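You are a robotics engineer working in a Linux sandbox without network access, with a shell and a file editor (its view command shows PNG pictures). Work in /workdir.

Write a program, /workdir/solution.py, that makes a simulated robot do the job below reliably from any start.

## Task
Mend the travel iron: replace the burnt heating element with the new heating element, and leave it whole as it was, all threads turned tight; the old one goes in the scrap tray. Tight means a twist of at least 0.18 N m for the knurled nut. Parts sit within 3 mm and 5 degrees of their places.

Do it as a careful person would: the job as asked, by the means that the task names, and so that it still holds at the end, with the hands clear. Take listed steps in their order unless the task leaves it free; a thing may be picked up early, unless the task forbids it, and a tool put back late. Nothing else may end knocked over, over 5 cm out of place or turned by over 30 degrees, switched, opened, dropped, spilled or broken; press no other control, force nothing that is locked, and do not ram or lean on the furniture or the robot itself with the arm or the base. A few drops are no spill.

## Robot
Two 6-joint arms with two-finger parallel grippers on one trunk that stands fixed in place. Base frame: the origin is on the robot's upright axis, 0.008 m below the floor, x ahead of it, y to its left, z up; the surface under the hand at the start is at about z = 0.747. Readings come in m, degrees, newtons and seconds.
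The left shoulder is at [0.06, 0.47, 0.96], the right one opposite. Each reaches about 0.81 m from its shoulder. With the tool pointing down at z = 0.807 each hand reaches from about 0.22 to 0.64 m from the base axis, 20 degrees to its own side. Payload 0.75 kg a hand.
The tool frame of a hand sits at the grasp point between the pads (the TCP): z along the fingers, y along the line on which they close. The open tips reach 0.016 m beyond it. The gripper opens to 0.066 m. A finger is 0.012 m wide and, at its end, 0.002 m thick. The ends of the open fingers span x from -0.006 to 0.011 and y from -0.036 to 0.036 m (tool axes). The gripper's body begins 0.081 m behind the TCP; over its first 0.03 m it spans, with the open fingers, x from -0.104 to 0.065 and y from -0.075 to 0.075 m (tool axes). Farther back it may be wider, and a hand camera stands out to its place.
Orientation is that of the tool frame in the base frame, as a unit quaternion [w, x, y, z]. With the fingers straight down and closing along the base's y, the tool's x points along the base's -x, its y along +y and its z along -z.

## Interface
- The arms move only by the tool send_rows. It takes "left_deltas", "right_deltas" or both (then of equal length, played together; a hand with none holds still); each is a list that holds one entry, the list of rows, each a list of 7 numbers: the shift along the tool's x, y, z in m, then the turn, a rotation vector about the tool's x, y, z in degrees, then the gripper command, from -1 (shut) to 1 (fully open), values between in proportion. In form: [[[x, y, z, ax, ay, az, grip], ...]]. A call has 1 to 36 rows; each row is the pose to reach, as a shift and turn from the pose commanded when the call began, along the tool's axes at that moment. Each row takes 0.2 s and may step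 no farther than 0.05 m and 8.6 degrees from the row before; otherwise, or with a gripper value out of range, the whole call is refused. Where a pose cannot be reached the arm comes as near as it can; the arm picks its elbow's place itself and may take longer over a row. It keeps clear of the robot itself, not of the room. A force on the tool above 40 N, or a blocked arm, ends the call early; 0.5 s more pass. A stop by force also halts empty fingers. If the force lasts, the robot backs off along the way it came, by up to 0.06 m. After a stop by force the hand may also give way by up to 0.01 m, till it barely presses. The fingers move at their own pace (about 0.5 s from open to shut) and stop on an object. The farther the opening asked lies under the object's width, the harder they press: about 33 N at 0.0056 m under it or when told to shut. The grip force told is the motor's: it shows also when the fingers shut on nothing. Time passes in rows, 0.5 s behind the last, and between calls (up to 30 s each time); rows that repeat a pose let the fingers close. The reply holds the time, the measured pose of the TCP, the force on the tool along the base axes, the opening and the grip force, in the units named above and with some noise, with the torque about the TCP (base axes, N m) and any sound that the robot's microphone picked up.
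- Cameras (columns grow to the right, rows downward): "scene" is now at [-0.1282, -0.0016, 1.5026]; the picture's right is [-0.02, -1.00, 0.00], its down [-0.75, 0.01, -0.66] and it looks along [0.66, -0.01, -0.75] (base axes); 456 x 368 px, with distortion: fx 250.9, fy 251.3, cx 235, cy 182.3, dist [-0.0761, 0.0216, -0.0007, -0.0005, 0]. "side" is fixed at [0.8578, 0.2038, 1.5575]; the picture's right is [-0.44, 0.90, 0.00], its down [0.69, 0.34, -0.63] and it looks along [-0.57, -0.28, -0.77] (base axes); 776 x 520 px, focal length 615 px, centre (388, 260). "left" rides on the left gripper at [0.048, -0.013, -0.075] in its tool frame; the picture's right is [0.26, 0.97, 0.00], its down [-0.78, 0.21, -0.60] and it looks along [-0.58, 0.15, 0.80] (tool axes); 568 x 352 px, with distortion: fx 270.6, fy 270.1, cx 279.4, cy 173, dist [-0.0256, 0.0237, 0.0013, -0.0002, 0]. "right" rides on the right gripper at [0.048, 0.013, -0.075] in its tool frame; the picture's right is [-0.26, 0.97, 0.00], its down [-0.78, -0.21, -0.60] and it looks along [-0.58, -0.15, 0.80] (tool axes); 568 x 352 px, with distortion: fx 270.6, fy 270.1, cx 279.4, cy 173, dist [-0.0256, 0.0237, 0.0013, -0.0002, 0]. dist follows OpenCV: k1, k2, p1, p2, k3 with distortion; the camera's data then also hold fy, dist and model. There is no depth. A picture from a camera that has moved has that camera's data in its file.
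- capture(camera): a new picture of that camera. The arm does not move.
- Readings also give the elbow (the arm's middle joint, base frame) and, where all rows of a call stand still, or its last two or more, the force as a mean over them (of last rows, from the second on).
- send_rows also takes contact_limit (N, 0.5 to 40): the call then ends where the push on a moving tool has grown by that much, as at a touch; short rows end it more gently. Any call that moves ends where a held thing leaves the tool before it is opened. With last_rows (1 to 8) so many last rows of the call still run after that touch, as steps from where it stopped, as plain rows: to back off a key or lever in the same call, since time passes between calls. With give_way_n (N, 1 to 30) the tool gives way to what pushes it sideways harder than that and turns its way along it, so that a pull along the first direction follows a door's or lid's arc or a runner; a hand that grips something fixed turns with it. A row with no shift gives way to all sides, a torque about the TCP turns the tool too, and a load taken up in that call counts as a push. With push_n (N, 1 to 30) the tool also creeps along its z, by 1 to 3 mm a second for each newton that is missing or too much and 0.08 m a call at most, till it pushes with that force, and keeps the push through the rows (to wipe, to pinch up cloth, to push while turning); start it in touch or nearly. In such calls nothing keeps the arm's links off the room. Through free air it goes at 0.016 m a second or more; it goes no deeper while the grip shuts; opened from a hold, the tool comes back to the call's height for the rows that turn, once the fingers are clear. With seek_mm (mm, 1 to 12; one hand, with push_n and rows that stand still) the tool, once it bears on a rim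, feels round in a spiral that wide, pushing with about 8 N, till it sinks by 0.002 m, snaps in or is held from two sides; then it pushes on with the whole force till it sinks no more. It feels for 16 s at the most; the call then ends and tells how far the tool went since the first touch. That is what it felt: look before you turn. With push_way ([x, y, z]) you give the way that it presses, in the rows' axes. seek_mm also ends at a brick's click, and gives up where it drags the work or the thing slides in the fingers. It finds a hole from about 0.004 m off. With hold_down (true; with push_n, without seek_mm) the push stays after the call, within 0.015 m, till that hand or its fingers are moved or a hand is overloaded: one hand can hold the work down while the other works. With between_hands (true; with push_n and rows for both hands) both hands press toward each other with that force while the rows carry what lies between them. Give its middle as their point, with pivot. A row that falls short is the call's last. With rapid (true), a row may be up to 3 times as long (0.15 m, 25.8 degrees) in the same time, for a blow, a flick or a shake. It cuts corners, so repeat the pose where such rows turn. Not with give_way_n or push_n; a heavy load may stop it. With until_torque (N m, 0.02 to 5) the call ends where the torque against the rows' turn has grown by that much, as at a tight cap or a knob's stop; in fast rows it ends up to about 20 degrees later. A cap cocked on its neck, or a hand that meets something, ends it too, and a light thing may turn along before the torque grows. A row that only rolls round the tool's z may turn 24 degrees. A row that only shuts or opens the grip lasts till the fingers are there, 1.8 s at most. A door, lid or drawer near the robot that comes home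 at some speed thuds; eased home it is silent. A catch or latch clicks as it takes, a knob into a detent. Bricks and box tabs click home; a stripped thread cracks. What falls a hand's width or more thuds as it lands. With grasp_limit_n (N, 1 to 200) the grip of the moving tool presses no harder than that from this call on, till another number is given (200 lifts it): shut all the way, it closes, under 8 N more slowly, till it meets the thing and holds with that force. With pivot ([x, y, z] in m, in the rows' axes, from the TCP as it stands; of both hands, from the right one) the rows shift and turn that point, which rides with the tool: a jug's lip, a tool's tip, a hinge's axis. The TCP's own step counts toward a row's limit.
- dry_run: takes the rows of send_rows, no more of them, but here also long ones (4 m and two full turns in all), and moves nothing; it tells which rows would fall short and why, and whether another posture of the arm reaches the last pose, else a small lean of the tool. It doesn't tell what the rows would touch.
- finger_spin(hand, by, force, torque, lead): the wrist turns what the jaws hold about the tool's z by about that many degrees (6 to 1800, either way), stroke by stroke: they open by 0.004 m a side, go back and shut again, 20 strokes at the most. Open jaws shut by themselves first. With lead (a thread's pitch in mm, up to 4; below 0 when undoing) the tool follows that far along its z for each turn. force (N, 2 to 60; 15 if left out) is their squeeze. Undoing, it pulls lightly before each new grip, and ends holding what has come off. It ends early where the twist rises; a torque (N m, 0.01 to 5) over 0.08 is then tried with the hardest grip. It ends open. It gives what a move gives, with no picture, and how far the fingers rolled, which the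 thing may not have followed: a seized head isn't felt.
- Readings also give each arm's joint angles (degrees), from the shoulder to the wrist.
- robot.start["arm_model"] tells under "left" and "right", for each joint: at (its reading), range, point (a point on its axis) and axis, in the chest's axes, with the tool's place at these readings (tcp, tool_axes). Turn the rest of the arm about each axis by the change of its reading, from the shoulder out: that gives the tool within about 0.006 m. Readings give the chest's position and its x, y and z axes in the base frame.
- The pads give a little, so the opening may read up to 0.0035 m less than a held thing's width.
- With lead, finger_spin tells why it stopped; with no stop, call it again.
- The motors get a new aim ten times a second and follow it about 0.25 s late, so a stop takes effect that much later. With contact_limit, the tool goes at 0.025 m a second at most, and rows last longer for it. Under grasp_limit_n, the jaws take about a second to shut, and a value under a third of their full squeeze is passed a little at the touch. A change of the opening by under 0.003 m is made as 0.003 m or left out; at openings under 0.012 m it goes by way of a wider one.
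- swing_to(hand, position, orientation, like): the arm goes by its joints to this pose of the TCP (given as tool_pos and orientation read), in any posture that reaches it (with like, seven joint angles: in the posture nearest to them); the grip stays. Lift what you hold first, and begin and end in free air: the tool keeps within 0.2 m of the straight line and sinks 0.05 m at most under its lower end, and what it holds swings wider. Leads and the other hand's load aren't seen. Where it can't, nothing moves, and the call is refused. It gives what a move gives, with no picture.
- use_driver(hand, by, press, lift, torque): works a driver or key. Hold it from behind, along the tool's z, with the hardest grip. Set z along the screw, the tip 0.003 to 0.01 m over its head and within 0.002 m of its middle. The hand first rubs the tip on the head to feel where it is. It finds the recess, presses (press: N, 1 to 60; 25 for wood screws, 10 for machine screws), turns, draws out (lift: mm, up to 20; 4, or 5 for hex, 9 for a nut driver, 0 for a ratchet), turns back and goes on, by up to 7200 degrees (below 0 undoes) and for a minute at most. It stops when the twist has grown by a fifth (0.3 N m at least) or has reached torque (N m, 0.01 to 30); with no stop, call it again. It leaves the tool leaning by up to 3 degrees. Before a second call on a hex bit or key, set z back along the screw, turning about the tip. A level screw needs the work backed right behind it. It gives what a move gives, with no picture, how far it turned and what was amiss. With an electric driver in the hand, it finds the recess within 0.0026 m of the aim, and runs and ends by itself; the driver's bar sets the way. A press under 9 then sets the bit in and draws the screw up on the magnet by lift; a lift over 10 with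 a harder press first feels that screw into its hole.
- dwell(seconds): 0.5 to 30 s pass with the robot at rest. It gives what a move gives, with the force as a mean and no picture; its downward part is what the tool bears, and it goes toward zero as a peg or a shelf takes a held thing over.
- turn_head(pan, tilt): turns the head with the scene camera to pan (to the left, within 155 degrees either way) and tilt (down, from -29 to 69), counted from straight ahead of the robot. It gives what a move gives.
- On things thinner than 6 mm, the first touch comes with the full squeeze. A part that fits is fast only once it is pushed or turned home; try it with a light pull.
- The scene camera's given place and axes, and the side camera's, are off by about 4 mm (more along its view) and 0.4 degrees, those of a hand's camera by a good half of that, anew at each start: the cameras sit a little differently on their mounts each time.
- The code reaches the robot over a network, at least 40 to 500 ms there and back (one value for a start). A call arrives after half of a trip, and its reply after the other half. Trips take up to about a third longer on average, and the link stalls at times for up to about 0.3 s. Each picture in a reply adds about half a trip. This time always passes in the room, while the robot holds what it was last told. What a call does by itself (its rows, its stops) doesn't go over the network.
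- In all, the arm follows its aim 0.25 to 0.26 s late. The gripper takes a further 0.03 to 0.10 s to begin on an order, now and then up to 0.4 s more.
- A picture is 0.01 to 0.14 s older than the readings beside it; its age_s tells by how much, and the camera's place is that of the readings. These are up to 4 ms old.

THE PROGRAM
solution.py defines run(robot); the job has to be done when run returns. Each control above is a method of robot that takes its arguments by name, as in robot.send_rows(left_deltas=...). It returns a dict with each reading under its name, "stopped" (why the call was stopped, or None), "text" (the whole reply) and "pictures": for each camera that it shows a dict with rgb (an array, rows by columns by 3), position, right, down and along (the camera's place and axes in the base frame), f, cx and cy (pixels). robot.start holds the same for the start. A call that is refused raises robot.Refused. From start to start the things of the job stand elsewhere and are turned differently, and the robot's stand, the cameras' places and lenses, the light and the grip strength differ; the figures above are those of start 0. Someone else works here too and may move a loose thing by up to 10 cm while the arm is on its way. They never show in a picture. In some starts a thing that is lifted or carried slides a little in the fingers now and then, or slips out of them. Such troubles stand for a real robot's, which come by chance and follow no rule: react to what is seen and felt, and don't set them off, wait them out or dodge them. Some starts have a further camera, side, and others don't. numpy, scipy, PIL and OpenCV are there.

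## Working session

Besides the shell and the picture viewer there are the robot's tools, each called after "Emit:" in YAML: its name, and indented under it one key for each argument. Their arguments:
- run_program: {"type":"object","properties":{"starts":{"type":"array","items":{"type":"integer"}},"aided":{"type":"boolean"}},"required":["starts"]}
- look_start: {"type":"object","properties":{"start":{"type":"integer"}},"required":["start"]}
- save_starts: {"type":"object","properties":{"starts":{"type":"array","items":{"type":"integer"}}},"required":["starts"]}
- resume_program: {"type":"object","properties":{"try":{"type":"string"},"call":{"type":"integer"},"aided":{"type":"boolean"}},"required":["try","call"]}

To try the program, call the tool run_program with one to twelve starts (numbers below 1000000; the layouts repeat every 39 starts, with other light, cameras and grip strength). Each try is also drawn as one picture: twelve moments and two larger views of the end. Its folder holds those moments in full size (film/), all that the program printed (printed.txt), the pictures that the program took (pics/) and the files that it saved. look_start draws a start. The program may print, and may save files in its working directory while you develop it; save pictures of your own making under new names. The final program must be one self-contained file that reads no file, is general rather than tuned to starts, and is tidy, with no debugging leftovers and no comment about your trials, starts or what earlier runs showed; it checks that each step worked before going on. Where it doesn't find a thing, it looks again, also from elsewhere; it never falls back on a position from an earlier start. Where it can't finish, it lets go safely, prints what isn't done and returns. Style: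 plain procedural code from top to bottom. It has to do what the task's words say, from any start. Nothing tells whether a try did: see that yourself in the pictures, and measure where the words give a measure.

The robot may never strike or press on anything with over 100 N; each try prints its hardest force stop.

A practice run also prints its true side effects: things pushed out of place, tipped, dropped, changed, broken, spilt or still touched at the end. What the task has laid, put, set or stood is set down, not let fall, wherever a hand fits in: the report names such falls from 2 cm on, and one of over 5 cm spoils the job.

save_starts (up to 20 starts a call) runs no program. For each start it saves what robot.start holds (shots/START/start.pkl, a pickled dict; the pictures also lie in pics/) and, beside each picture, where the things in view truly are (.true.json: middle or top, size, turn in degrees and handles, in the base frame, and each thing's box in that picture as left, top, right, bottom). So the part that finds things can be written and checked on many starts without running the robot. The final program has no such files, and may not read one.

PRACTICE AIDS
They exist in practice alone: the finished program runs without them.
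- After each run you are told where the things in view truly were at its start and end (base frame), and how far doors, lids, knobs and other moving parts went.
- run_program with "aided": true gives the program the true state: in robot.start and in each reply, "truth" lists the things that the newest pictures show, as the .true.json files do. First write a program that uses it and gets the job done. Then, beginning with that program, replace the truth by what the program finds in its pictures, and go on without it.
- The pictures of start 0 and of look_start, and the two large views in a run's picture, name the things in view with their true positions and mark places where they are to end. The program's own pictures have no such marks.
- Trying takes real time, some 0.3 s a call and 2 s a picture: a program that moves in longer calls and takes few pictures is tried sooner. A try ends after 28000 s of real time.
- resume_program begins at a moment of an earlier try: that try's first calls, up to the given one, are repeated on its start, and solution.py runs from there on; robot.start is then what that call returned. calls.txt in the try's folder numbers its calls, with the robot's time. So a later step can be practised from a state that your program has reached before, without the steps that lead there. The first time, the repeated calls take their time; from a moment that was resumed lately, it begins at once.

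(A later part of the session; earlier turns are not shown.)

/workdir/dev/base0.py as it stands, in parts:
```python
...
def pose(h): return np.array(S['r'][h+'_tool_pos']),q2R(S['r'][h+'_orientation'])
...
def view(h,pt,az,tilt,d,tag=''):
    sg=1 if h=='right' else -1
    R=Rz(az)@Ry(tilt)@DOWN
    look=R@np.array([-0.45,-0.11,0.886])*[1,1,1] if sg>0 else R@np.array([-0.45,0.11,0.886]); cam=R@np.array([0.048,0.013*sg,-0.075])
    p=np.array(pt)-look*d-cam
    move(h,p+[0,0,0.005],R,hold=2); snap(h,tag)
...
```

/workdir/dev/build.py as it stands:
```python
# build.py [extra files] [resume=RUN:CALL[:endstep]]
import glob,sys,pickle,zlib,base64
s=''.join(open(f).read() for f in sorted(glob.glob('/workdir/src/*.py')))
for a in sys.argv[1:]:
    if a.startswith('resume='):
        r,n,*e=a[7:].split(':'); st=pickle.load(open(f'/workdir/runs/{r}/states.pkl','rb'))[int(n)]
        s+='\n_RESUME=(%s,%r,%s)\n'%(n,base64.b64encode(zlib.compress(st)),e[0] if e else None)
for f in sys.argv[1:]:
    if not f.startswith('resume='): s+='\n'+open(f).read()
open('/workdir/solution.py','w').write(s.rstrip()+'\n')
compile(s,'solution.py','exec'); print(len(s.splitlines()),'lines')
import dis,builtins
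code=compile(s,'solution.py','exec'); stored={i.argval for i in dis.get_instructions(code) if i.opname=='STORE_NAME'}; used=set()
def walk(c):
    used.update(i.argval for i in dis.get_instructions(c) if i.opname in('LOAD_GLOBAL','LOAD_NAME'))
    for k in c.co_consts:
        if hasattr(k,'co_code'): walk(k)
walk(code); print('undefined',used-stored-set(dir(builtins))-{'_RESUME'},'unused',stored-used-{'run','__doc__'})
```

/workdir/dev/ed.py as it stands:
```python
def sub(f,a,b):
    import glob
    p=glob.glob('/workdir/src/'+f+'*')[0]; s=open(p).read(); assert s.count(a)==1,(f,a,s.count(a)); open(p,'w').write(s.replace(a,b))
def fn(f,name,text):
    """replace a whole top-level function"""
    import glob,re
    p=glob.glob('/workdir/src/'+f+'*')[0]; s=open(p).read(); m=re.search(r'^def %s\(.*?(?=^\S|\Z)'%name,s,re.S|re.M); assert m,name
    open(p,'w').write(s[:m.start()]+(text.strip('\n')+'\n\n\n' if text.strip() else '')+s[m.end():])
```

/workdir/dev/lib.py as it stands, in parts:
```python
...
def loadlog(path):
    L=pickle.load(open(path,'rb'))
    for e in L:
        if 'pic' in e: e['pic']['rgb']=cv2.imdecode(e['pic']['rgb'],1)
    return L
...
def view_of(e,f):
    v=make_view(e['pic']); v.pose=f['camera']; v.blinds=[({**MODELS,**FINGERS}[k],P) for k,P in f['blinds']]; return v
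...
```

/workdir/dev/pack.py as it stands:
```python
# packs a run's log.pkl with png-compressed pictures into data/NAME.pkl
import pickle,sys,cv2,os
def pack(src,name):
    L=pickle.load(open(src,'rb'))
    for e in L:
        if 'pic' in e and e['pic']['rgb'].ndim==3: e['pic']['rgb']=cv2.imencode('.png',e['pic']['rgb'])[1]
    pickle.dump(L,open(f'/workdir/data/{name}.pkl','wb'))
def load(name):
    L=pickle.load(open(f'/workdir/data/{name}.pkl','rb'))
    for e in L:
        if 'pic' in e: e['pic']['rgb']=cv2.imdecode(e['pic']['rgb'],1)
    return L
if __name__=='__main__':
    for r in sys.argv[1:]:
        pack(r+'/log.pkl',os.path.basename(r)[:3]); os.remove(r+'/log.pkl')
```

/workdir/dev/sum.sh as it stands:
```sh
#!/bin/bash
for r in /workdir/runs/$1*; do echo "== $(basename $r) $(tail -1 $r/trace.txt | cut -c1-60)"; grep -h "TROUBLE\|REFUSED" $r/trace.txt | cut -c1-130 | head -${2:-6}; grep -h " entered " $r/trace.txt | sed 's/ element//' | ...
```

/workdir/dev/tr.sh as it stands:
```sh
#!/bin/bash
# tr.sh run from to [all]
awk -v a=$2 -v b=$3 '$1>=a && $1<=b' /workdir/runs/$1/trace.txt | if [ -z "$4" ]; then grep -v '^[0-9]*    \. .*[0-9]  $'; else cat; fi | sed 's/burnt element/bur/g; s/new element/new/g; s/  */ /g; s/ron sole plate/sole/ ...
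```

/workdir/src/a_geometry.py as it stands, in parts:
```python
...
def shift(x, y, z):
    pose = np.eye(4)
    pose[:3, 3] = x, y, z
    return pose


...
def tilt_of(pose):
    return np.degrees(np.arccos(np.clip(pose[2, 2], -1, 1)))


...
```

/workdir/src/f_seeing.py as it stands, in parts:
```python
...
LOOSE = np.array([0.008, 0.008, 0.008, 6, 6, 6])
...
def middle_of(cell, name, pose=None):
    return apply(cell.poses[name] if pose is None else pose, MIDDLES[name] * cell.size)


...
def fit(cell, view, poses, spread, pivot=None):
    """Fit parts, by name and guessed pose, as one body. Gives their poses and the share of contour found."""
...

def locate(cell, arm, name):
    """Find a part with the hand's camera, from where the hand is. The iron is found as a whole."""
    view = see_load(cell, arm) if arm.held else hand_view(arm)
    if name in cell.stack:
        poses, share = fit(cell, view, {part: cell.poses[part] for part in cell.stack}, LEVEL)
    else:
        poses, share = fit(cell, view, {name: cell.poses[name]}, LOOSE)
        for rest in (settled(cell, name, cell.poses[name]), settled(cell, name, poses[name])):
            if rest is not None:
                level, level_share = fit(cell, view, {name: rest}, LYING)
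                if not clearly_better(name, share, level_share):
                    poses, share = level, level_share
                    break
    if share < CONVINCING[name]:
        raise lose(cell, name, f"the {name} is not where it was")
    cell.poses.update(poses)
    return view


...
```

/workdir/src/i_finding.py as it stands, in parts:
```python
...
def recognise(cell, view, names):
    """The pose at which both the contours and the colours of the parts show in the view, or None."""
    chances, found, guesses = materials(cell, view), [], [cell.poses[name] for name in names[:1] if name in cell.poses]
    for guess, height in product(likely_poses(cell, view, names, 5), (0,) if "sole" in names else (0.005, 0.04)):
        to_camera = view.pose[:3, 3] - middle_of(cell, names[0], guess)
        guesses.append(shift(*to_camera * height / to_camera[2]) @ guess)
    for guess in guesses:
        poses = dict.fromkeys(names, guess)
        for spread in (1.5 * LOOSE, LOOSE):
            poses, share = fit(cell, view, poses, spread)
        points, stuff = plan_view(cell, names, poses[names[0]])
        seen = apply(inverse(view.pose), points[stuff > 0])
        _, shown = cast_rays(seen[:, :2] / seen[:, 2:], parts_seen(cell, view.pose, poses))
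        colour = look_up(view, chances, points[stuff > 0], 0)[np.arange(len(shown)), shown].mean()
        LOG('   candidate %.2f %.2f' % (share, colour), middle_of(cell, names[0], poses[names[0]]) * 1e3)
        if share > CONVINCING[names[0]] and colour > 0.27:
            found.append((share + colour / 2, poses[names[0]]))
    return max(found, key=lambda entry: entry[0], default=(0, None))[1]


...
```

View /tmp/z.png

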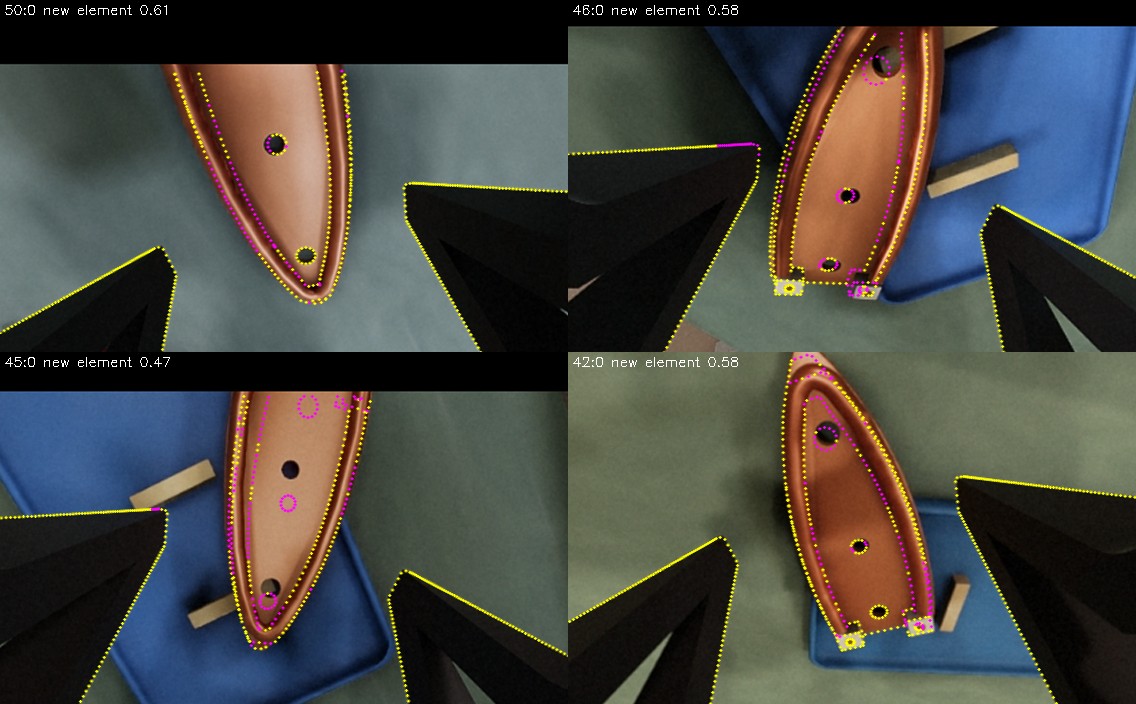

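```bash
cd /workdir && cat > /tmp/t.py <<'E'
import sys; sys.path.insert(0,'/workdir/dev')
from lib import *
np.set_printoptions(precision=2)
N=0
for r in sorted(glob.glob('/workdir/runs/029*')+glob.glob('/workdir/runs/03[013]*')):
    for i,e in enumerate(loadlog(r+'/log.pkl')):
        fs=[f for f in e['fits'] if len(f['poses'])==1 and not f['quiet'] and f['spread'][2]==0.008]
        if not fs: continue
        f=fs[0]; v=view_of(e,f); cell=Record(size=f['size'],stack=[],poses={}); n=list(f['poses'])[0]
        ray=v.pose[:3,3]-middle_of(cell,n,f['guess'][n]); ray/=ray[2]
        t=[t for t in e['truth'] if n.split()[0] in t['name']]
        if not t: continue
        out=[]
        for h in (0,0.012,0.024):
            p,s=fit(cell,v,{n:shift(*ray*h)@f['guess'][n]},LOOSE)
            if h: p,s=fit(cell,v,p,LOOSE)
            out.append((s,(middle_of(cell,n,p[n])-t[0]['centre'])[2]*1e3,tilt_of(p[n])-t[0]['tilt']))
        out=np.array(out); N+=1
        if abs(out[out[:,0].argmax(),1]-out[0,1])>2 and out[:,0].max()>.4: print(r[14:],i,n[:4],' | '.join('%.2f %.1f %.0f'%tuple(o) for o in out),'->','%.1f'%out[out[:,0].argmax(),1])
print(N)
E
python3 /tmp/t.py | tail -50
```

```text
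029_start11 50 new  0.57 -4.3 13 | 0.58 -1.3 17 | 0.58 -2.1 17 -> -2.1
029_start3 14 new  0.58 -3.8 -0 | 0.64 0.6 -2 | 0.64 0.6 -2 -> 0.6
029_start3 41 burn 0.52 -1.2 4 | 0.58 4.1 6 | 0.58 4.1 6 -> 4.1
029_start4 30 nut 0.70 -0.5 4 | 0.72 -3.3 14 | 0.73 -3.4 14 -> -3.4
029_start7 40 burn 0.57 -2.2 8 | 0.56 -2.0 8 | 0.58 1.7 8 -> 1.7
029_start7 45 new  0.47 -21.8 13 | 0.56 -18.4 11 | 0.58 -15.4 5 -> -15.4
029_start7 46 new  0.58 -9.9 3 | 0.60 -5.1 0 | 0.60 -5.1 0 -> -5.1
030_start11 43 burn 0.55 0.3 10 | 0.57 4.1 10 | 0.55 0.4 11 -> 4.1
030_start12 57 burn 0.41 7.5 -165 | 0.41 7.6 -165 | 0.42 9.6 -164 -> 9.6
030_start13 42 burn 0.55 -1.0 10 | 0.61 6.3 11 | 0.61 6.3 10 -> 6.3
030_start15 44 new  0.56 -5.2 4 | 0.71 4.6 1 | 0.71 4.5 1 -> 4.5
033_start12 40 burn 0.52 -1.8 6 | 0.52 -1.8 6 | 0.59 6.0 6 -> 6.0
033_start12 42 new  0.58 -5.4 2 | 0.67 1.9 1 | 0.67 1.9 1 -> 1.9
319
```

```bash
cd /workdir && cat > /tmp/e1.py <<'E'
import sys; sys.path.insert(0,'/workdir/dev')
from ed import *
sub('f','def locate(','''def nearer(cell, view, name, pose, height):
    """The part's pose moved toward the camera till it is that much higher."""
    to_camera = view.pose[:3, 3] - middle_of(cell, name, pose)
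    return shift(*to_camera * height / to_camera[2]) @ pose


def fit_loose(cell, view, name):
    """Fit a part that may lie any way. A fit from too far off sticks to inner edges, so begin nearer as well."""
    fits = [fit(cell, view, {name: nearer(cell, view, name, cell.poses[name], height)}, LOOSE)
            for height in (0, 0.012, 0.024)]
    return max((fit(cell, view, poses, LOOSE) for poses, _ in fits), key=lambda found: found[1])


def locate(''')
sub('f','poses, share = fit(cell, view, {name: cell.poses[name]}, LOOSE)','poses, share = fit_loose(cell, view, name)')
sub('i','''        to_camera = view.pose[:3, 3] - middle_of(cell, names[0], guess)
        guesses.append(shift(*to_camera * height / to_camera[2]) @ guess)
''','''        guesses.append(nearer(cell, view, names[0], guess, height))
''')
E
python3 /tmp/e1.py && python3 dev/build.py dev/trace.py
```

```text
1654 lines
undefined set() unused set()
```

Emit:
run_program:
  starts: [19,20,21,22,23,24,25,26,27,28]
  aided: true

```text
start 19: the program ran to its end; ended at 1445 s after 630 calls; force stops 0; side effects: none; picture: runs/034_start19/film.png
truly, at the start (base frame, m): travel iron sole plate middle [0.491, 0.133, 0.768], turned -122.0 degrees; new heating element middle [0.492, -0.246, 0.761], turned -23.0 degrees; travel iron hood middle [0.491, 0.133, 0.769], turned -122.0 degrees; knurled nut middle [0.5, 0.147, 0.789], turned 109.0 degrees; travel iron handle middle [0.497, 0.143, 0.811], turned -122.0 degrees; scrap top [0.378, 0.38, 0.748], turned -65.0 degrees; spares tray middle [0.449, -0.189, 0.749], turned -100.0 degrees; scrap tray middle [0.378, 0.38, 0.749], turned -65.0 degrees
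truly, at the end (base frame, m): travel iron sole plate middle [0.483, 0.134, 0.768], turned -124.0 degrees; new heating element middle [0.486, 0.138, 0.759], turned -124.0 degrees; travel iron hood middle [0.483, 0.135, 0.769], turned -124.0 degrees; knurled nut middle [0.492, 0.148, 0.787], turned -36.0 degrees; travel iron handle middle [0.49, 0.144, 0.811], turned -124.0 degrees; burnt heating element middle [0.377, 0.378, 0.755], turned -65.0 degrees; scrap top [0.377, 0.38, 0.748], turned -65.0 degrees; scrap tray middle [0.377, 0.38, 0.749], turned -65.0 degrees; small orange t-shirt middle [0.553, 0.701, 0.777], its own corners (two of the hem, then the upper outer ends) [[0.473, 0.677, 0.748], [0.539, 0.702, 0.747], [0.609, 0.601, 0.747], [0.489, 0.768, 0.747]], the middle of its top edge [0.632, 0.682, 0.751], 20% lying open; ironing tub middle [0.638, 0.697, 0.78], turned -84.0 degrees
While fitting the new element: the fingers missed the new element
While fitting the new element: the fingers missed the new element
The nut is tight: 0.42 N m at the wrist.
The iron is mended.

start 20: the program ran to its end; ended at 1707 s after 860 calls; force stops 5, the hardest at 48 N; side effects: none; picture: runs/034_start20/film.png
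truly, at the start (base frame, m): travel iron sole plate middle [0.366, 0.23, 0.763], turned -49.0 degrees; new heating element middle [0.55, -0.119, 0.754], turned -34.0 degrees; travel iron hood middle [0.366, 0.23, 0.764], turned -49.0 degrees; knurled nut middle [0.355, 0.243, 0.784], turned -49.0 degrees; travel iron handle middle [0.358, 0.24, 0.812], turned -49.0 degrees; scrap top [0.265, 0.488, 0.739], turned -51.0 degrees; scrap tray middle [0.265, 0.488, 0.739], turned -51.0 degrees; spares tray middle [0.512, -0.058, 0.74], turned -52.0 degrees; small orange t-shirt middle [0.417, 0.828, 0.769], its own corners (two of the hem, then the upper outer ends) [[0.341, 0.792, 0.74], [0.402, 0.828, 0.739], [0.487, 0.739, 0.738], [0.342, 0.885, 0.738]], the middle of its top edge [0.498, 0.822, 0.742], 20% lying open
truly, at the end (base frame, m): travel iron sole plate middle [0.352, 0.235, 0.763], turned -49.0 degrees; new heating element middle [0.349, 0.238, 0.753], turned -49.0 degrees; travel iron hood middle [0.352, 0.234, 0.764], turned -49.0 degrees; knurled nut middle [0.34, 0.248, 0.784], turned -62.0 degrees; travel iron handle middle [0.343, 0.245, 0.812], turned -49.0 degrees; burnt heating element middle [0.265, 0.485, 0.746], turned 130.0 degrees; scrap top [0.265, 0.488, 0.739], turned -51.0 degrees; scrap tray middle [0.265, 0.488, 0.739], turned -51.0 degrees; small orange t-shirt middle [0.417, 0.828, 0.769], its own corners (two of the hem, then the upper outer ends) [[0.341, 0.792, 0.74], [0.402, 0.828, 0.739], [0.487, 0.739, 0.738], [0.342, 0.885, 0.738]], the middle of its top edge [0.498, 0.822, 0.742], 20% lying open; ironing tub middle [0.501, 0.838, 0.776], turned -75.0 degrees
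While putting the burnt element in the scrap tray: stopped in row 3 (left hand): the force on the tool passed its limit at 45 N (the readings are from after the stop); the commanded pose is now the measured one
While putting the burnt element in the scrap tray: stopped in row 3 (left hand): the force on the tool passed its limit at 48 N (the readings are from after the stop); the commanded pose is now the measured one
While putting the burnt element in the scrap tray: stopped in row 3 (left hand): the force on the tool passed its limit at 40 N (the readings are from after the stop); the commanded pose is now the measured one
While putting the burnt element in the scrap tray: stopped in row 3 (left hand): the force on the tool passed its limit at 41 N (the readings are from after the stop); the commanded pose is now the measured one
While putting the burnt element in the scrap tray: stopped in row 3 (left hand): the force on the tool passed its limit at 42 N (the readings are from after the stop); the commanded pose is now the measured one
The nut is tight: 0.40 N m at the wrist.
The iron is mended.

start 21: the program ran to its end; ended at 1335 s after 613 calls; force stops 0; side effects: none; picture: runs/034_start21/film.png
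truly, at the start (base frame, m): travel iron sole plate middle [0.424, 0.055, 0.761], turned -113.0 degrees; new heating element middle [0.365, -0.273, 0.752], turned 1.0 degrees; travel iron hood middle [0.424, 0.055, 0.762], turned -113.0 degrees; knurled nut middle [0.431, 0.072, 0.783], turned -113.0 degrees; travel iron handle middle [0.43, 0.067, 0.81], turned -113.0 degrees; scrap top [0.419, 0.359, 0.737], turned -123.0 degrees; spares tray middle [0.377, -0.239, 0.738], turned -67.0 degrees; scrap tray middle [0.419, 0.359, 0.737], turned -123.0 degrees
truly, at the end (base frame, m): travel iron sole plate middle [0.431, 0.05, 0.761], turned -117.0 degrees; new heating element middle [0.433, 0.054, 0.751], turned -117.0 degrees; travel iron hood middle [0.43, 0.05, 0.762], turned -117.0 degrees; knurled nut middle [0.439, 0.066, 0.782], turned -82.0 degrees; travel iron handle middle [0.437, 0.062, 0.81], turned -117.0 degrees; burnt heating element middle [0.418, 0.359, 0.744], turned 57.0 degrees; scrap top [0.419, 0.359, 0.737], turned -123.0 degrees; scrap tray middle [0.419, 0.359, 0.737], turned -123.0 degrees; small orange t-shirt middle [0.619, 0.599, 0.766], its own corners (two of the hem, then the upper outer ends) [[0.535, 0.596, 0.738], [0.605, 0.605, 0.736], [0.649, 0.49, 0.736], [0.572, 0.68, 0.736]], the middle of its top edge [0.691, 0.562, 0.74], 20% lying open
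While fitting the new element: the new element doesn't reach its seat
The nut is tight: 0.43 N m at the wrist.
The iron is mended.

start 22: the program ran to its end; ended at 1297 s after 563 calls; force stops 0; side effects: none; picture: runs/034_start22/film.png
truly, at the start (base frame, m): travel iron sole plate middle [0.351, -0.052, 0.772], turned -174.0 degrees; new heating element middle [0.315, -0.264, 0.764], turned 165.0 degrees; travel iron hood middle [0.351, -0.052, 0.772], turned -174.0 degrees; knurled nut middle [0.367, -0.05, 0.791], turned -148.0 degrees; travel iron handle middle [0.362, -0.051, 0.815], turned -174.0 degrees; scrap top [0.439, 0.119, 0.751], turned -111.0 degrees; spares tray middle [0.344, -0.31, 0.751], turned -92.0 degrees; scrap tray middle [0.439, 0.119, 0.751], turned -111.0 degrees
truly, at the end (base frame, m): travel iron sole plate middle [0.357, -0.066, 0.772], turned 178.0 degrees; new heating element middle [0.361, -0.066, 0.762], turned 178.0 degrees; travel iron hood middle [0.357, -0.066, 0.772], turned 178.0 degrees; knurled nut middle [0.372, -0.067, 0.79], turned -116.0 degrees; travel iron handle middle [0.368, -0.067, 0.815], turned 178.0 degrees; burnt heating element middle [0.437, 0.118, 0.757], turned 70.0 degrees; scrap top [0.439, 0.119, 0.751], turned -111.0 degrees; spares tray middle [0.344, -0.31, 0.751], turned -92.0 degrees
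The nut is tight: 0.42 N m at the wrist.
The iron is mended.

start 23: the program ran to its end; ended at 1573 s after 780 calls; force stops 0; side effects: none; picture: runs/034_start23/film.png
truly, at the start (base frame, m): travel iron sole plate middle [0.45, 0.025, 0.764], turned -96.0 degrees; new heating element middle [0.329, -0.198, 0.756], turned 22.0 degrees; travel iron hood middle [0.45, 0.025, 0.764], turned -96.0 degrees; knurled nut middle [0.452, 0.041, 0.783], turned -96.0 degrees; travel iron handle middle [0.451, 0.037, 0.807], turned -96.0 degrees; scrap top [0.459, 0.258, 0.743], turned -115.0 degrees; scrap tray middle [0.459, 0.258, 0.743], turned -115.0 degrees; spares tray middle [0.335, -0.293, 0.744], turned -128.0 degrees
truly, at the end (base frame, m): travel iron sole plate middle [0.46, 0.02, 0.764], turned -100.0 degrees; new heating element middle [0.461, 0.025, 0.754], turned -100.0 degrees; travel iron hood middle [0.461, 0.02, 0.764], turned -100.0 degrees; knurled nut middle [0.463, 0.036, 0.783], turned -121.0 degrees; travel iron handle middle [0.462, 0.032, 0.807], turned -100.0 degrees; burnt heating element middle [0.457, 0.257, 0.749], turned -116.0 degrees; scrap top [0.458, 0.258, 0.743], turned -115.0 degrees; spares tray middle [0.335, -0.293, 0.744], turned -128.0 degrees; small orange t-shirt middle [0.669, 0.567, 0.772], its own corners (two of the hem, then the upper outer ends) [[0.585, 0.565, 0.743], [0.655, 0.573, 0.742], [0.698, 0.457, 0.741], [0.624, 0.649, 0.741]], the middle of its top edge [0.741, 0.529, 0.745], 20% lying open
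While fitting the new element: the new element is not where it was
The nut is tight: 0.40 N m at the wrist.
The iron is mended.

start 24: the program ran to its end; ended at 1310 s after 559 calls; force stops 0; side effects: none; picture: runs/034_start24/film.png
truly, at the start (base frame, m): travel iron sole plate middle [0.329, 0.071, 0.767], turned -131.0 degrees; new heating element middle [0.334, -0.177, 0.76], turned -30.0 degrees; travel iron hood middle [0.329, 0.071, 0.768], turned -131.0 degrees; knurled nut middle [0.34, 0.083, 0.789], turned -9.0 degrees; travel iron handle middle [0.337, 0.08, 0.813], turned -131.0 degrees; scrap top [0.341, 0.351, 0.745], turned -82.0 degrees; spares tray middle [0.358, -0.229, 0.747], turned -102.0 degrees; scrap tray middle [0.341, 0.351, 0.746], turned -82.0 degrees
truly, at the end (base frame, m): travel iron sole plate middle [0.327, 0.08, 0.767], turned -130.0 degrees; new heating element middle [0.33, 0.083, 0.758], turned -130.0 degrees; travel iron hood middle [0.327, 0.079, 0.768], turned -130.0 degrees; knurled nut middle [0.338, 0.093, 0.787], turned 7.0 degrees; travel iron handle middle [0.335, 0.089, 0.813], turned -130.0 degrees; burnt heating element middle [0.338, 0.347, 0.752], turned -82.0 degrees; scrap top [0.341, 0.351, 0.745], turned -82.0 degrees; scrap tray middle [0.341, 0.351, 0.746], turned -82.0 degrees; small orange t-shirt middle [0.605, 0.622, 0.775], its own corners (two of the hem, then the upper outer ends) [[0.522, 0.612, 0.746], [0.591, 0.626, 0.745], [0.644, 0.515, 0.744], [0.552, 0.699, 0.744]], the middle of its top edge [0.68, 0.591, 0.748], 20% lying open
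While undoing the nut: the sole is not where it was
While fitting the new element: the new element doesn't reach its seat
While fitting the new element: the new element is not where it was
The nut is tight: 0.37 N m at the wrist.
The iron is mended.

start 25: the program ran to its end; ended at 1268 s after 563 calls; force stops 0; side effects: none; picture: runs/034_start25/film.png
truly, at the start (base frame, m): travel iron sole plate middle [0.403, -0.117, 0.773], turned -77.0 degrees; new heating element middle [0.353, -0.448, 0.764], turned 38.0 degrees; travel iron hood middle [0.403, -0.117, 0.773], turned -77.0 degrees; knurled nut middle [0.399, -0.1, 0.793], turned -77.0 degrees; travel iron handle middle [0.4, -0.105, 0.82], turned -77.0 degrees; scrap top [0.345, 0.22, 0.75], turned -120.0 degrees; scrap tray middle [0.345, 0.22, 0.75], turned -120.0 degrees; spares tray middle [0.309, -0.406, 0.751], turned -90.0 degrees
truly, at the end (base frame, m): travel iron sole plate middle [0.409, -0.12, 0.773], turned -76.0 degrees; new heating element middle [0.408, -0.115, 0.763], turned -76.0 degrees; travel iron hood middle [0.409, -0.12, 0.773], turned -76.0 degrees; knurled nut middle [0.405, -0.103, 0.793], turned 5.0 degrees; travel iron handle middle [0.406, -0.108, 0.82], turned -76.0 degrees; burnt heating element middle [0.344, 0.22, 0.757], turned -120.0 degrees; scrap top [0.345, 0.22, 0.75], turned -120.0 degrees; spares tray middle [0.309, -0.405, 0.751], turned -90.0 degrees; small orange t-shirt middle [0.589, 0.478, 0.78], its own corners (two of the hem, then the upper outer ends) [[0.506, 0.472, 0.751], [0.575, 0.483, 0.75], [0.622, 0.369, 0.749], [0.541, 0.558, 0.749]], the middle of its top edge [0.662, 0.442, 0.753], 20% lying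 open
The nut is tight: 0.39 N m at the wrist.
The iron is mended.

start 26: the program ran to its end; ended at 1497 s after 592 calls; force stops 1, the hardest at 45 N; side effects: none; picture: runs/034_start26/film.png
truly, at the start (base frame, m): travel iron sole plate middle [0.364, 0.113, 0.757], turned -158.0 degrees; new heating element middle [0.364, -0.118, 0.749], turned 54.0 degrees; travel iron hood middle [0.364, 0.113, 0.758], turned -158.0 degrees; knurled nut middle [0.379, 0.119, 0.778], turned -116.0 degrees; travel iron handle middle [0.375, 0.118, 0.801], turned -158.0 degrees; scrap top [0.434, 0.357, 0.736], turned -107.0 degrees; spares tray middle [0.31, -0.188, 0.737], turned -95.0 degrees; scrap tray middle [0.434, 0.357, 0.736], turned -107.0 degrees
truly, at the end (base frame, m): travel iron sole plate middle [0.358, 0.128, 0.757], turned -155.0 degrees; new heating element middle [0.362, 0.129, 0.748], turned -155.0 degrees; travel iron hood middle [0.358, 0.127, 0.758], turned -155.0 degrees; knurled nut middle [0.373, 0.134, 0.776], turned -58.0 degrees; travel iron handle middle [0.369, 0.133, 0.801], turned -155.0 degrees; burnt heating element middle [0.431, 0.362, 0.742], turned -107.0 degrees; scrap top [0.434, 0.357, 0.736], turned -107.0 degrees; scrap tray middle [0.434, 0.357, 0.736], turned -107.0 degrees
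While fitting the hood: stopped in row 6 (left hand): the force on the tool passed its limit at 45 N (the readings are from after the stop); the commanded pose is now the measured one
While fitting the hood: the hood is not where it was
The nut is tight: 0.35 N m at the wrist.
The iron is mended.

start 27: the program ran to its end; ended at 1272 s after 564 calls; force stops 0; side effects: none; picture: runs/034_start27/film.png
truly, at the start (base frame, m): travel iron sole plate middle [0.38, -0.107, 0.776], turned -106.0 degrees; new heating element middle [0.313, -0.402, 0.768], turned -81.0 degrees; travel iron hood middle [0.38, -0.107, 0.776], turned -106.0 degrees; knurled nut middle [0.385, -0.091, 0.796], turned -106.0 degrees; travel iron handle middle [0.383, -0.095, 0.822], turned -106.0 degrees; scrap top [0.445, 0.12, 0.753], turned -83.0 degrees; scrap tray middle [0.445, 0.12, 0.754], turned -83.0 degrees; spares tray middle [0.308, -0.342, 0.755], turned -130.0 degrees
truly, at the end (base frame, m): travel iron sole plate middle [0.38, -0.107, 0.776], turned -109.0 degrees; new heating element middle [0.383, -0.102, 0.766], turned -109.0 degrees; travel iron hood middle [0.381, -0.107, 0.776], turned -109.0 degrees; knurled nut middle [0.386, -0.091, 0.796], turned -110.0 degrees; travel iron handle middle [0.385, -0.095, 0.822], turned -109.0 degrees; burnt heating element middle [0.443, 0.119, 0.76], turned -84.0 degrees; scrap top [0.445, 0.12, 0.753], turned -83.0 degrees; spares tray middle [0.307, -0.341, 0.755], turned -130.0 degrees; small orange t-shirt middle [0.671, 0.483, 0.783], its own corners (two of the hem, then the upper outer ends) [[0.587, 0.485, 0.754], [0.658, 0.489, 0.753], [0.695, 0.372, 0.753], [0.63, 0.567, 0.753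]], the middle of its top edge [0.741, 0.441, 0.757], 20% lying open
The nut is tight: 0.39 N m at the wrist.
The iron is mended.

start 28: the program ran to its end; ended at 1375 s after 614 calls; force stops 0; side effects: none; picture: runs/034_start28/film.png
truly, at the start (base frame, m): travel iron sole plate middle [0.307, 0.122, 0.772], turned -114.0 degrees; new heating element middle [0.433, -0.071, 0.765], turned -122.0 degrees; travel iron hood middle [0.307, 0.122, 0.773], turned -114.0 degrees; knurled nut middle [0.313, 0.137, 0.791], turned 35.0 degrees; travel iron handle middle [0.311, 0.133, 0.815], turned -114.0 degrees; scrap top [0.375, 0.359, 0.752], turned -70.0 degrees; spares tray middle [0.406, -0.087, 0.753], turned -76.0 degrees; scrap tray middle [0.375, 0.359, 0.753], turned -70.0 degrees
truly, at the end (base frame, m): travel iron sole plate middle [0.316, 0.12, 0.772], turned -116.0 degrees; new heating element middle [0.317, 0.124, 0.763], turned -117.0 degrees; travel iron hood middle [0.316, 0.119, 0.773], turned -116.0 degrees; knurled nut middle [0.323, 0.134, 0.791], turned -144.0 degrees; travel iron handle middle [0.321, 0.13, 0.815], turned -116.0 degrees; burnt heating element middle [0.372, 0.359, 0.759], turned -70.0 degrees; scrap top [0.375, 0.359, 0.752], turned -70.0 degrees; small orange t-shirt middle [0.429, 0.788, 0.781], its own corners (two of the hem, then the upper outer ends) [[0.349, 0.76, 0.752], [0.414, 0.789, 0.751], [0.49, 0.692, 0.751], [0.36, 0.851, 0.751]], the middle of its top edge [0.509, 0.774, 0.755], 20% lying open; scrap tray middle [0.375, 0.359, 0.753], turned -70.0 degrees; ironing tub middle [0.514, 0.79, 0.784], turned -81.0 degrees; small orange t-shirt middle [0.601, 0.803,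 0.781], its own corners (two of the hem, then the upper outer ends) [[0.573, 0.789, 0.751], [0.601, 0.785, 0.751], [0.678, 0.73, 0.751], [0.571, 0.899, 0.751]], the middle of its top edge [0.638, 0.838, 0.752], 20% lying open
While fitting the new element: the fingers missed the new element
While fitting the new element: the new element doesn't reach its seat
While fitting the new element: stopped in row 3 (right hand): the held thing left the tool; the commanded pose is now the measured one
The nut is tight: 0.35 N m at the wrist.
The iron is mended.
```

```bash
cd /workdir; dev/sum.sh 034 3 | cut -c1-70; n=$(grep TROUBLE runs/034_start20/trace.txt | head -1 | cut -d' ' -f1); dev/tr.sh 034_start20 $((n-9)) $((n+4)) all | cut -c1-130
```

```text
== 034_start19 630 END wall 1491 cpu 97 pics 89
332 TROUBLE the fingers missed the new element
357 TROUBLE the fingers missed the new element
new0 hood0 nut0 handle0 
== 034_start20 860 END wall 1784 cpu 96 pics 110
305 TROUBLE stopped in row 3 (left hand): the force on the tool passed
340 TROUBLE stopped in row 3 (left hand): the force on the tool passed
373 TROUBLE stopped in row 3 (left hand): the force on the tool passed
new0 hood0 nut0 handle0 
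== 034_start21 613 END wall 1416 cpu 87 pics 82
335 TROUBLE the new element doesn't reach its seat
new0 new0 hood0 nut0 handle0 
== 034_start22 563 END wall 1461 cpu 80 pics 75
new0 hood0 nut0 handle0 
== 034_start23 780 END wall 1803 cpu 88 pics 85
318 TROUBLE the new element is not where it was
new0 hood0 nut0 handle0 
== 034_start24 559 END wall 1319 cpu 90 pics 81
163 TROUBLE the sole is not where it was
319 TROUBLE the new element doesn't reach its seat
338 TROUBLE the new element is not where it was
new0 new0 hood0 nut0 handle0 
== 034_start25 563 END wall 1372 cpu 82 pics 77
new0 hood0 nut0 handle0 
== 034_start26 592 END wall 1553 cpu 88 pics 82
355 TROUBLE stopped in row 6 (left hand): the force on the tool passed
365 TROUBLE the hood is not where it was
new0 hood0 nut0 handle0 
== 034_start27 564 END wall 1340 cpu 81 pics 79
new0 new1 hood0 hood1 nut0 handle0 
== 034_start28 614 END wall 1473 cpu 91 pics 87
315 TROUBLE the fingers missed the new element
346 TROUBLE the new element doesn't reach its seat
380 TROUBLE stopped in row 3 (right hand): the held thing left the too
new0 hood0 nut0 nut1 nut2 handle0 
296 . l t692 [360.5 237.6 762.9] q5 -12.9 F [-2.7, 1.5, 11.8] Mz -0.03 op57.8 32.9 
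296 lift left bur
297 . l t695 [359.3 239.7 818.8] q5 -12.0 F [-0.6, 0.8, -8.7] Mz 0.04 op57.8 33.1 
298 fit 40 bur 0.55 [-0.5 0.5 -0. 0.1 0.1 0.1] tilt0.8 ERR [4. 0.7 3.1] -1 t1
298 fit 40 bur 0.55 [-0.4 0.5 -0. 0.2 0.1 0.2] tilt0.9 ERR [4.1 0.6 3.1] -1 t1
298 set_down left 
299 . l t702 [267.7 479.7 781.1] q5 -59.0 F [1.8, 0.5, 2.5] Mz -0.08 op57.8 32.6 
300 . swing l t702 [267.5 480.1 780.9] q5 -59.1 F [0.8, -1.1, 2.3] Mz -0.08 op57.8 33.2 
301 fit 41 bur 0.48 [-0. -0. 0. 0. 0. 0.1] tilt0.4 ERR [5.3 1.2 2.2] -0 t0
301 fit 41 bur 0.45 [ 3.9 -4.5 -1.6 2.1 1.5 0.4] tilt2.2 ERR [ 9.2 -3.2 0.6] 0 t0
302 . l t705 [268. 481.8 760.3] q5 -61.1 F [2.3, 0.9, 2.6] Mz -0.06 op57.8 33.1 
303 . l t706 [267.5 482. 756.7] q5 -61.6 F [0.5, -0.3, 2.6] Mz -0.09 op57.8 33.1 
304 . l t707 [267.3 482.1 755.6] q5 -61.8 F [-0.8, 1.2, 16.0] Mz -0.1 op57.8 33.4 
305 . l t709 [267.3 482. 755.5] q5 -61.0 F [-0.6, 0.4, 4.7] Mz -0.08 op57.8 33.0 STOP stopped in row 3 (left hand): the force on t
305 TROUBLE stopped in row 3 (left hand): the force on the tool passed its limit at 45 N (the readings are from after the stop); t
305 recover 
305 park left
305 set_down left 
306 . swing l t710 [267.3 481.8 755.6] q5 -61.4 F [-3.2, -0.5, 3.8] Mz -0.11 op57.8 32.9 
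307 . l t716 [408.4 565.8 783.4] q5 -157.3 F [-6.8, -1.9, 1.5] Mz 0.1 op57.8 33.3 
308 . l t717 [409.6 565.6 774. ] q5 -157.8 F [-1.5, -0.9, 1.8] Mz -0.04 op57.8 33.1 
309 . swing l t718 [409.8 565.7 774. ] q5 -157.8 F [0.5, -0.3, 2.0] Mz -0.07 op57.8 33.0 
```

```bash
cd /workdir && grep -h -B1 "home_in miss" runs/034*/trace.txt | grep -o "F \[.*\] Mz" | awk -F'[],]' '{print $3}' | sort -n | awk '{a[NR]=$1}END{print a[1],a[int(NR/2)],a[int(NR*.95)],a[int(NR*.99)],a[NR],NR}'; dev/tr.sh 034_start21 322 335 all | grep -v "true avel" | cut -c1-125; echo; dev/tr.sh 034_start24 316 319 all | cut -c1-125; echo;  dev/tr.sh 034_start28 343 346 all | cut -c1-125
```

```text
0.4 3.1 4.2 4.7 5.1 300
322 . r t738 [ 374.2 -271. 757.1] q5 15.3 F [-6.2, -2.5, 4.2] Mz 0.08 op65.9 0.0 
323 . r t739 [ 374.6 -271.4 756.8] q5 15.3 F [-0.7, -0.6, 9.1] Mz 0.0 op58.6 32.4 
323 lift right new
324 . r t742 [ 372.5 -272.3 783. ] q5 16.6 F [1.2, 0.9, -7.1] Mz -0.05 op58.6 33.2 
325 fit 46 new 0.58 [ 0.1 -0. 0.2 -0.2 -0.2 -0.5] tilt0.8 ERR [ 0.8 -5.5 0.7] 0 t1
325 fit 46 new 0.61 [-0. 0.1 0.8 -0.1 -0.1 -0.7] tilt0.6 ERR [ 0.7 -5.4 1.3] 0 t1
326 . r t749 [ 395.3 -111.1 844.6] q5 91.5 F [-6.8, -7.5, 0.1] Mz 0.08 op58.6 33.0 
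327 . r t755 [419.4 50.7 818.2] q5 158.5 F [-3.0, -3.4, 1.7] Mz 0.04 op58.6 32.8 
328 . swing r t756 [419.4 50.7 818.2] q5 158.5 F [-2.5, -3.9, 1.4] Mz 0.06 op58.6 33.1 
329 fit 47 new 0.56 [ 0.1 0. 0.3 0.2 0. -0.1] tilt0.3 ERR [ 5.4 -3.4 2.9] -1 t1
329 fit 47 new 0.52 [ 0.5 0.1 -1. -2. 0.9 -0.7] tilt2.7 ERR [ 5.8 -3.3 1.6] -1 t1
330 . r t758 [420.1 50.3 804.9] q5 158.5 F [3.1, 2.6, 2.4] Mz 0.06 op58.6 33.0 
331 . r t760 [420.6 52.2 808.1] q5 157.8 F [0.2, 1.0, 1.9] Mz 0.02 op58.6 33.1 
331 home_in miss [ 0.2 -0.1 -0.3 0.1 -0.1 -0.3] trim [ 0.5 1.4 2.2 0.2 -0.1 0.1] q [ 53.1 53. 56.9 9.8 47.8 157.9]
331 true eating element [0.422, 0.062, 0.802] -112.0 1 [0.794, 0.81]
332 . r t762 [420.5 51.7 796.8] q5 157.9 F [-1.9, -3.7, 1.7] Mz 0.05 op58.6 32.7 
332 touched 48.2 [ 0.5 -0.4 42.1 -0.1 -0.2 0.2]
333 . r t763 [418.3 49.3 785.1] q5 158.2 F [1.8, 2.0, 2.9] Mz -0.01 op58.6 32.9 
333 entered new 0 48.2 [ 3.9 -1.5 30.1 -0.3 -1. 0. ]
333 true eating element [0.42, 0.059, 0.779] -112.0 1 [0.771, 0.787]
334 . r t764 [418.2 49.7 776.2] q5 157.5 F [1.2, 0.5, 1.1] Mz 0.06 op58.6 33.4 
335 . r t767 [424.1 57.8 762.5] q5 157.2 F [-5.1, -6.8, 12.0] Mz 0.22 op58.6 32.7 
335 height new 8.325406098647747
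335 TROUBLE the new doesn't reach its seat
335 recover 
335 park right
335 set_down right 

316 . r t756 [325.5 79.4 807.1] q5 18.3 F [1.0, 3.1, 3.0] Mz -0.02 op53.8 29.1 
316 touched 44.7 [ 0.2 -0.2 39.7 0.1 -0.2 0.1]
317 . r t757 [323.6 75.3 795.2] q5 18.3 F [1.5, 4.6, 1.6] Mz -0.04 op53.8 28.4 
317 entered new 0 44.7 [ 4.9 1.1 27.7 0.2 -0.9 0.1]
317 true eating element [0.329, 0.077, 0.784] -130.0 2 [0.775, 0.794]
317 true avel iron hood [0.499, 0.406, 0.756] -160.0 0 [0.739, 0.773]
318 . r t758 [323.3 75.2 788. ] q5 18.3 F [-1.5, -3.0, 2.0] Mz -0.08 op53.8 28.8 
319 . r t761 [327.1 82.2 772.6] q5 18.9 F [-4.4, -10.5, 13.2] Mz 0.07 op53.8 29.1 
319 height new 5.327564811483994
319 TROUBLE the new doesn't reach its seat
319 recover 
319 park right
319 set_down right 

343 . r t783 [303.3 130.7 802.6] q5 2.3 F [-1.9, -5.2, 2.1] Mz 0.0 op51.2 32.7 
343 touched 41.7 [ 1.3 -0. 34.8 0.2 -0.2 0. ]
344 . r t784 [301.8 126.9 790.7] q5 2.3 F [0.2, -0.6, 1.7] Mz 0.01 op51.2 32.9 
344 entered new 0 41.7 [ 5.7 0. 22.6 0.1 -1.3 0. ]
344 true eating element [0.303, 0.129, 0.786] -113.0 0 [0.78, 0.793]
344 true avel iron hood [0.525, 0.329, 0.762] 100.0 0 [0.746, 0.778]
345 . r t785 [301.2 125.9 780.5] q5 2.3 F [-4.5, -11.2, 2.0] Mz -0.01 op51.2 33.5 
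346 . r t788 [305.1 134.7 772.8] q5 2.2 F [-1.4, -2.6, 10.0] Mz -0.02 op51.0 33.0 
346 height new 5.115456571179458
346 TROUBLE the new doesn't reach its seat
346 recover 
346 park right
346 set_down right 
```

```bash
cd /workdir && dev/tr.sh 034_start19 324 332 all | grep -v "true avel" | tail -9| cut -c1-125; echo; dev/tr.sh 034_start19 350 357 all | grep -v "true avel" | tail -7| cut -c1-125; echo; dev/tr.sh 034_start28 305 315 all | tail -9| cut -c1-125; echo;  dev/tr.sh 034_start26 345 365 all | grep -v swing | cut -c1-125 | uniq -w 16
```

```text
327 fit 48 new 0.67 [ 2.1 0.7 -0.4 0.2 0. 0.2] tilt0.2 ERR [-5.2 -1. 0.8] 0 t0
328 . l t764 [302.7 -27.1 784.7] q5 -13.8 F [-4.3, 12.2, 1.5] Mz 0.02 op66.0 0.1 
329 . l t766 [302.6 -26.1 770.9] q5 -13.7 F [-2.9, 6.9, 3.2] Mz 0.04 op66.0 0.0 
330 . l t768 [302.9 -29.5 775.4] q5 -13.1 F [0.3, 0.6, 3.3] Mz 0.04 op66.0 0.1 
330 home_in miss [-0.4 0.7 -1.9 -0.1 0.3 -0.1] trim [ 0. -2. 1.9 -0.2 -0.3 0. ] q [ 64.9 50.8 64.6 -2.7 60.5 -13.1]
331 . l t770 [303. -30.4 758.5] q5 -13.0 F [1.4, -0.8, 3.7] Mz 0.03 op66.0 0.1 
332 . l t772 [302.9 -30.5 758.2] q5 -13.1 F [3.2, -6.2, 7.8] Mz -0.01 op0.0 25.5 
332 TROUBLE the fingers missed the new
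332 recover 

354 . l t831 [ 328.8 -100.9 785.6] q5 -18.3 F [-8.1, 16.6, 1.1] Mz 0.01 op66.0 0.0 
355 . l t833 [ 329.1 -102.6 774. ] q5 -18.2 F [1.4, -2.5, 3.4] Mz 0.01 op66.0 0.1 
355 home_in miss [-0. 0.1 1.1 0. 0.2 0.1] trim [0. 0. 0. 0. 0. 0.] q [ 64.3 61.5 44.8 2. 58.4 -18.2]
356 . l t835 [ 328.5 -100.8 760.8] q5 -17.3 F [-7.6, 16.2, 10.3] Mz 0.25 op65.5 0.0 
357 . l t836 [ 333.8 -102.4 761. ] q5 -18.5 F [-7.5, 16.6, 7.9] Mz 0.01 op40.3 31.9 
357 TROUBLE the fingers missed the new
357 recover 

310 . r t720 [431.2 -74. 800.3] q5 -21.9 F [-6.5, -6.7, 2.0] Mz -0.04 op66.0 0.1 
311 . r t722 [430.4 -72.5 788.3] q5 -23.9 F [-1.2, -0.9, 2.7] Mz 0.09 op66.0 0.0 
312 . r t724 [434. -73.6 789.9] q5 -22.6 F [0.9, 0.6, 3.6] Mz 0.1 op66.0 0.0 
313 . r t726 [432.5 -72.5 789.6] q5 -23.5 F [1.7, 0.9, 3.3] Mz 0.01 op66.0 0.0 
313 home_in miss [-0.6 -0.4 -0.3 -0.2 -0.1 0.1] trim [ 0. 0.1 0.5 0.1 0.1 -0.1] q [ 44.7 37.9 91. 12.9 28. -23.5]
314 . r t728 [432.8 -72.4 775.8] q5 -24.8 F [-3.1, -3.8, 10.0] Mz 0.25 op66.0 0.0 
315 . r t729 [432.1 -71.8 772.2] q5 -24.9 F [0.1, -0.7, 3.0] Mz 0.0 op41.7 31.4 
315 TROUBLE the fingers missed the new
315 recover 

345 . l t900 [337.9 113.2 831.9] q5 81.0 F [1.4, -1.8, 3.7] Mz 0.02 op65.5 0.0 
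347 fit 51 sole+new 0.59 [-1.8 -1.5 -0.1 -0. 0. 0.2] tilt0.1 ERR [ 1.2 -2.4 0.4] -0 t0
347 take_hold left hood 
348 . l t907 [347.3 459.4 819.4] q5 65.6 F [1.5, 0.7, 3.8] Mz 0.04 op65.5 0.1 
350 fit 52 hood 0.74 [-0.1 -0.2 -0.6 -0.3 0. -0.2] tilt0.4 ERR [ 1.7 -0.6 -1.4] 0 t0
351 . l t911 [361.7 485. 792.2] q5 60.8 F [-6.4, -1.0, 2.4] Mz -0.08 op48.6 0.0 
352 . l t913 [363.4 485.6 781.8] q5 60.7 F [2.8, -0.8, 3.9] Mz 0.04 op48.6 0.0 
353 . l t916 [361.7 487. 781.3] q5 59.9 F [3.2, 0.7, 3.9] Mz -0.02 op48.6 0.0 
354 . l t918 [359.8 486.1 781.1] q5 60.4 F [0.2, 0.3, 3.4] Mz -0.01 op48.6 0.0 
354 home_in miss [ 0.9 -0.1 0.1 0. -0.4 -0. ] trim [-2.5 -0.2 -0.6 0.1 0.4 0. ] q [ -2.7 15.8 131.1 -1. 33.7 60.4]
355 . l t920 [361.5 486. 774.5] q5 60.5 F [0.6, 0.7, 3.5] Mz -0.02 op49.0 1.2 STOP stopped in row 6 (left hand): the force on
355 TROUBLE stopped in row 6 (left hand): the force on the tool passed its limit at 45 N (the readings are from after the sto
355 recover 
356 . l t922 [361.4 485.7 774.6] q5 60.5 F [-4.1, -0.5, 1.1] Mz 0.0 op65.9 0.1 
357 . l t924 [359. 485.4 833. ] q5 60.3 F [-1.3, 0.6, -6.6] Mz -0.06 op65.9 0.1 
358 . l t926 [359. 485.4 833. ] q5 60.3 F [-0.5, -0.3, -7.3] Mz -0.06 op65.9 0.1 
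358 STEP 8 put_on hood
360 . l t932 [335.7 110.7 831.2] q5 81.4 F [1.5, -1.7, 3.6] Mz 0.06 op65.9 0.0 
362 fit 53 sole+new 0.59 [ 0.1 -0.2 -0.1 -0. 0. -0. ] tilt0.1 ERR [ 1.3 -2.5 0.3] -0 t0
362 take_hold left hood 
363 . l t939 [346.5 461.1 819.4] q5 65.7 F [1.8, 0.6, 2.5] Mz 0.03 op65.9 0.1 
365 fit 54 hood 0.16 [ 6.3 -17.8 8.2 8.9 11.3 -2.4] tilt14.4 ERR [ 38.9 -45.6 7.3] -2 t0
365 TROUBLE the hood is not where it was
365 recover 
365 search hood
```

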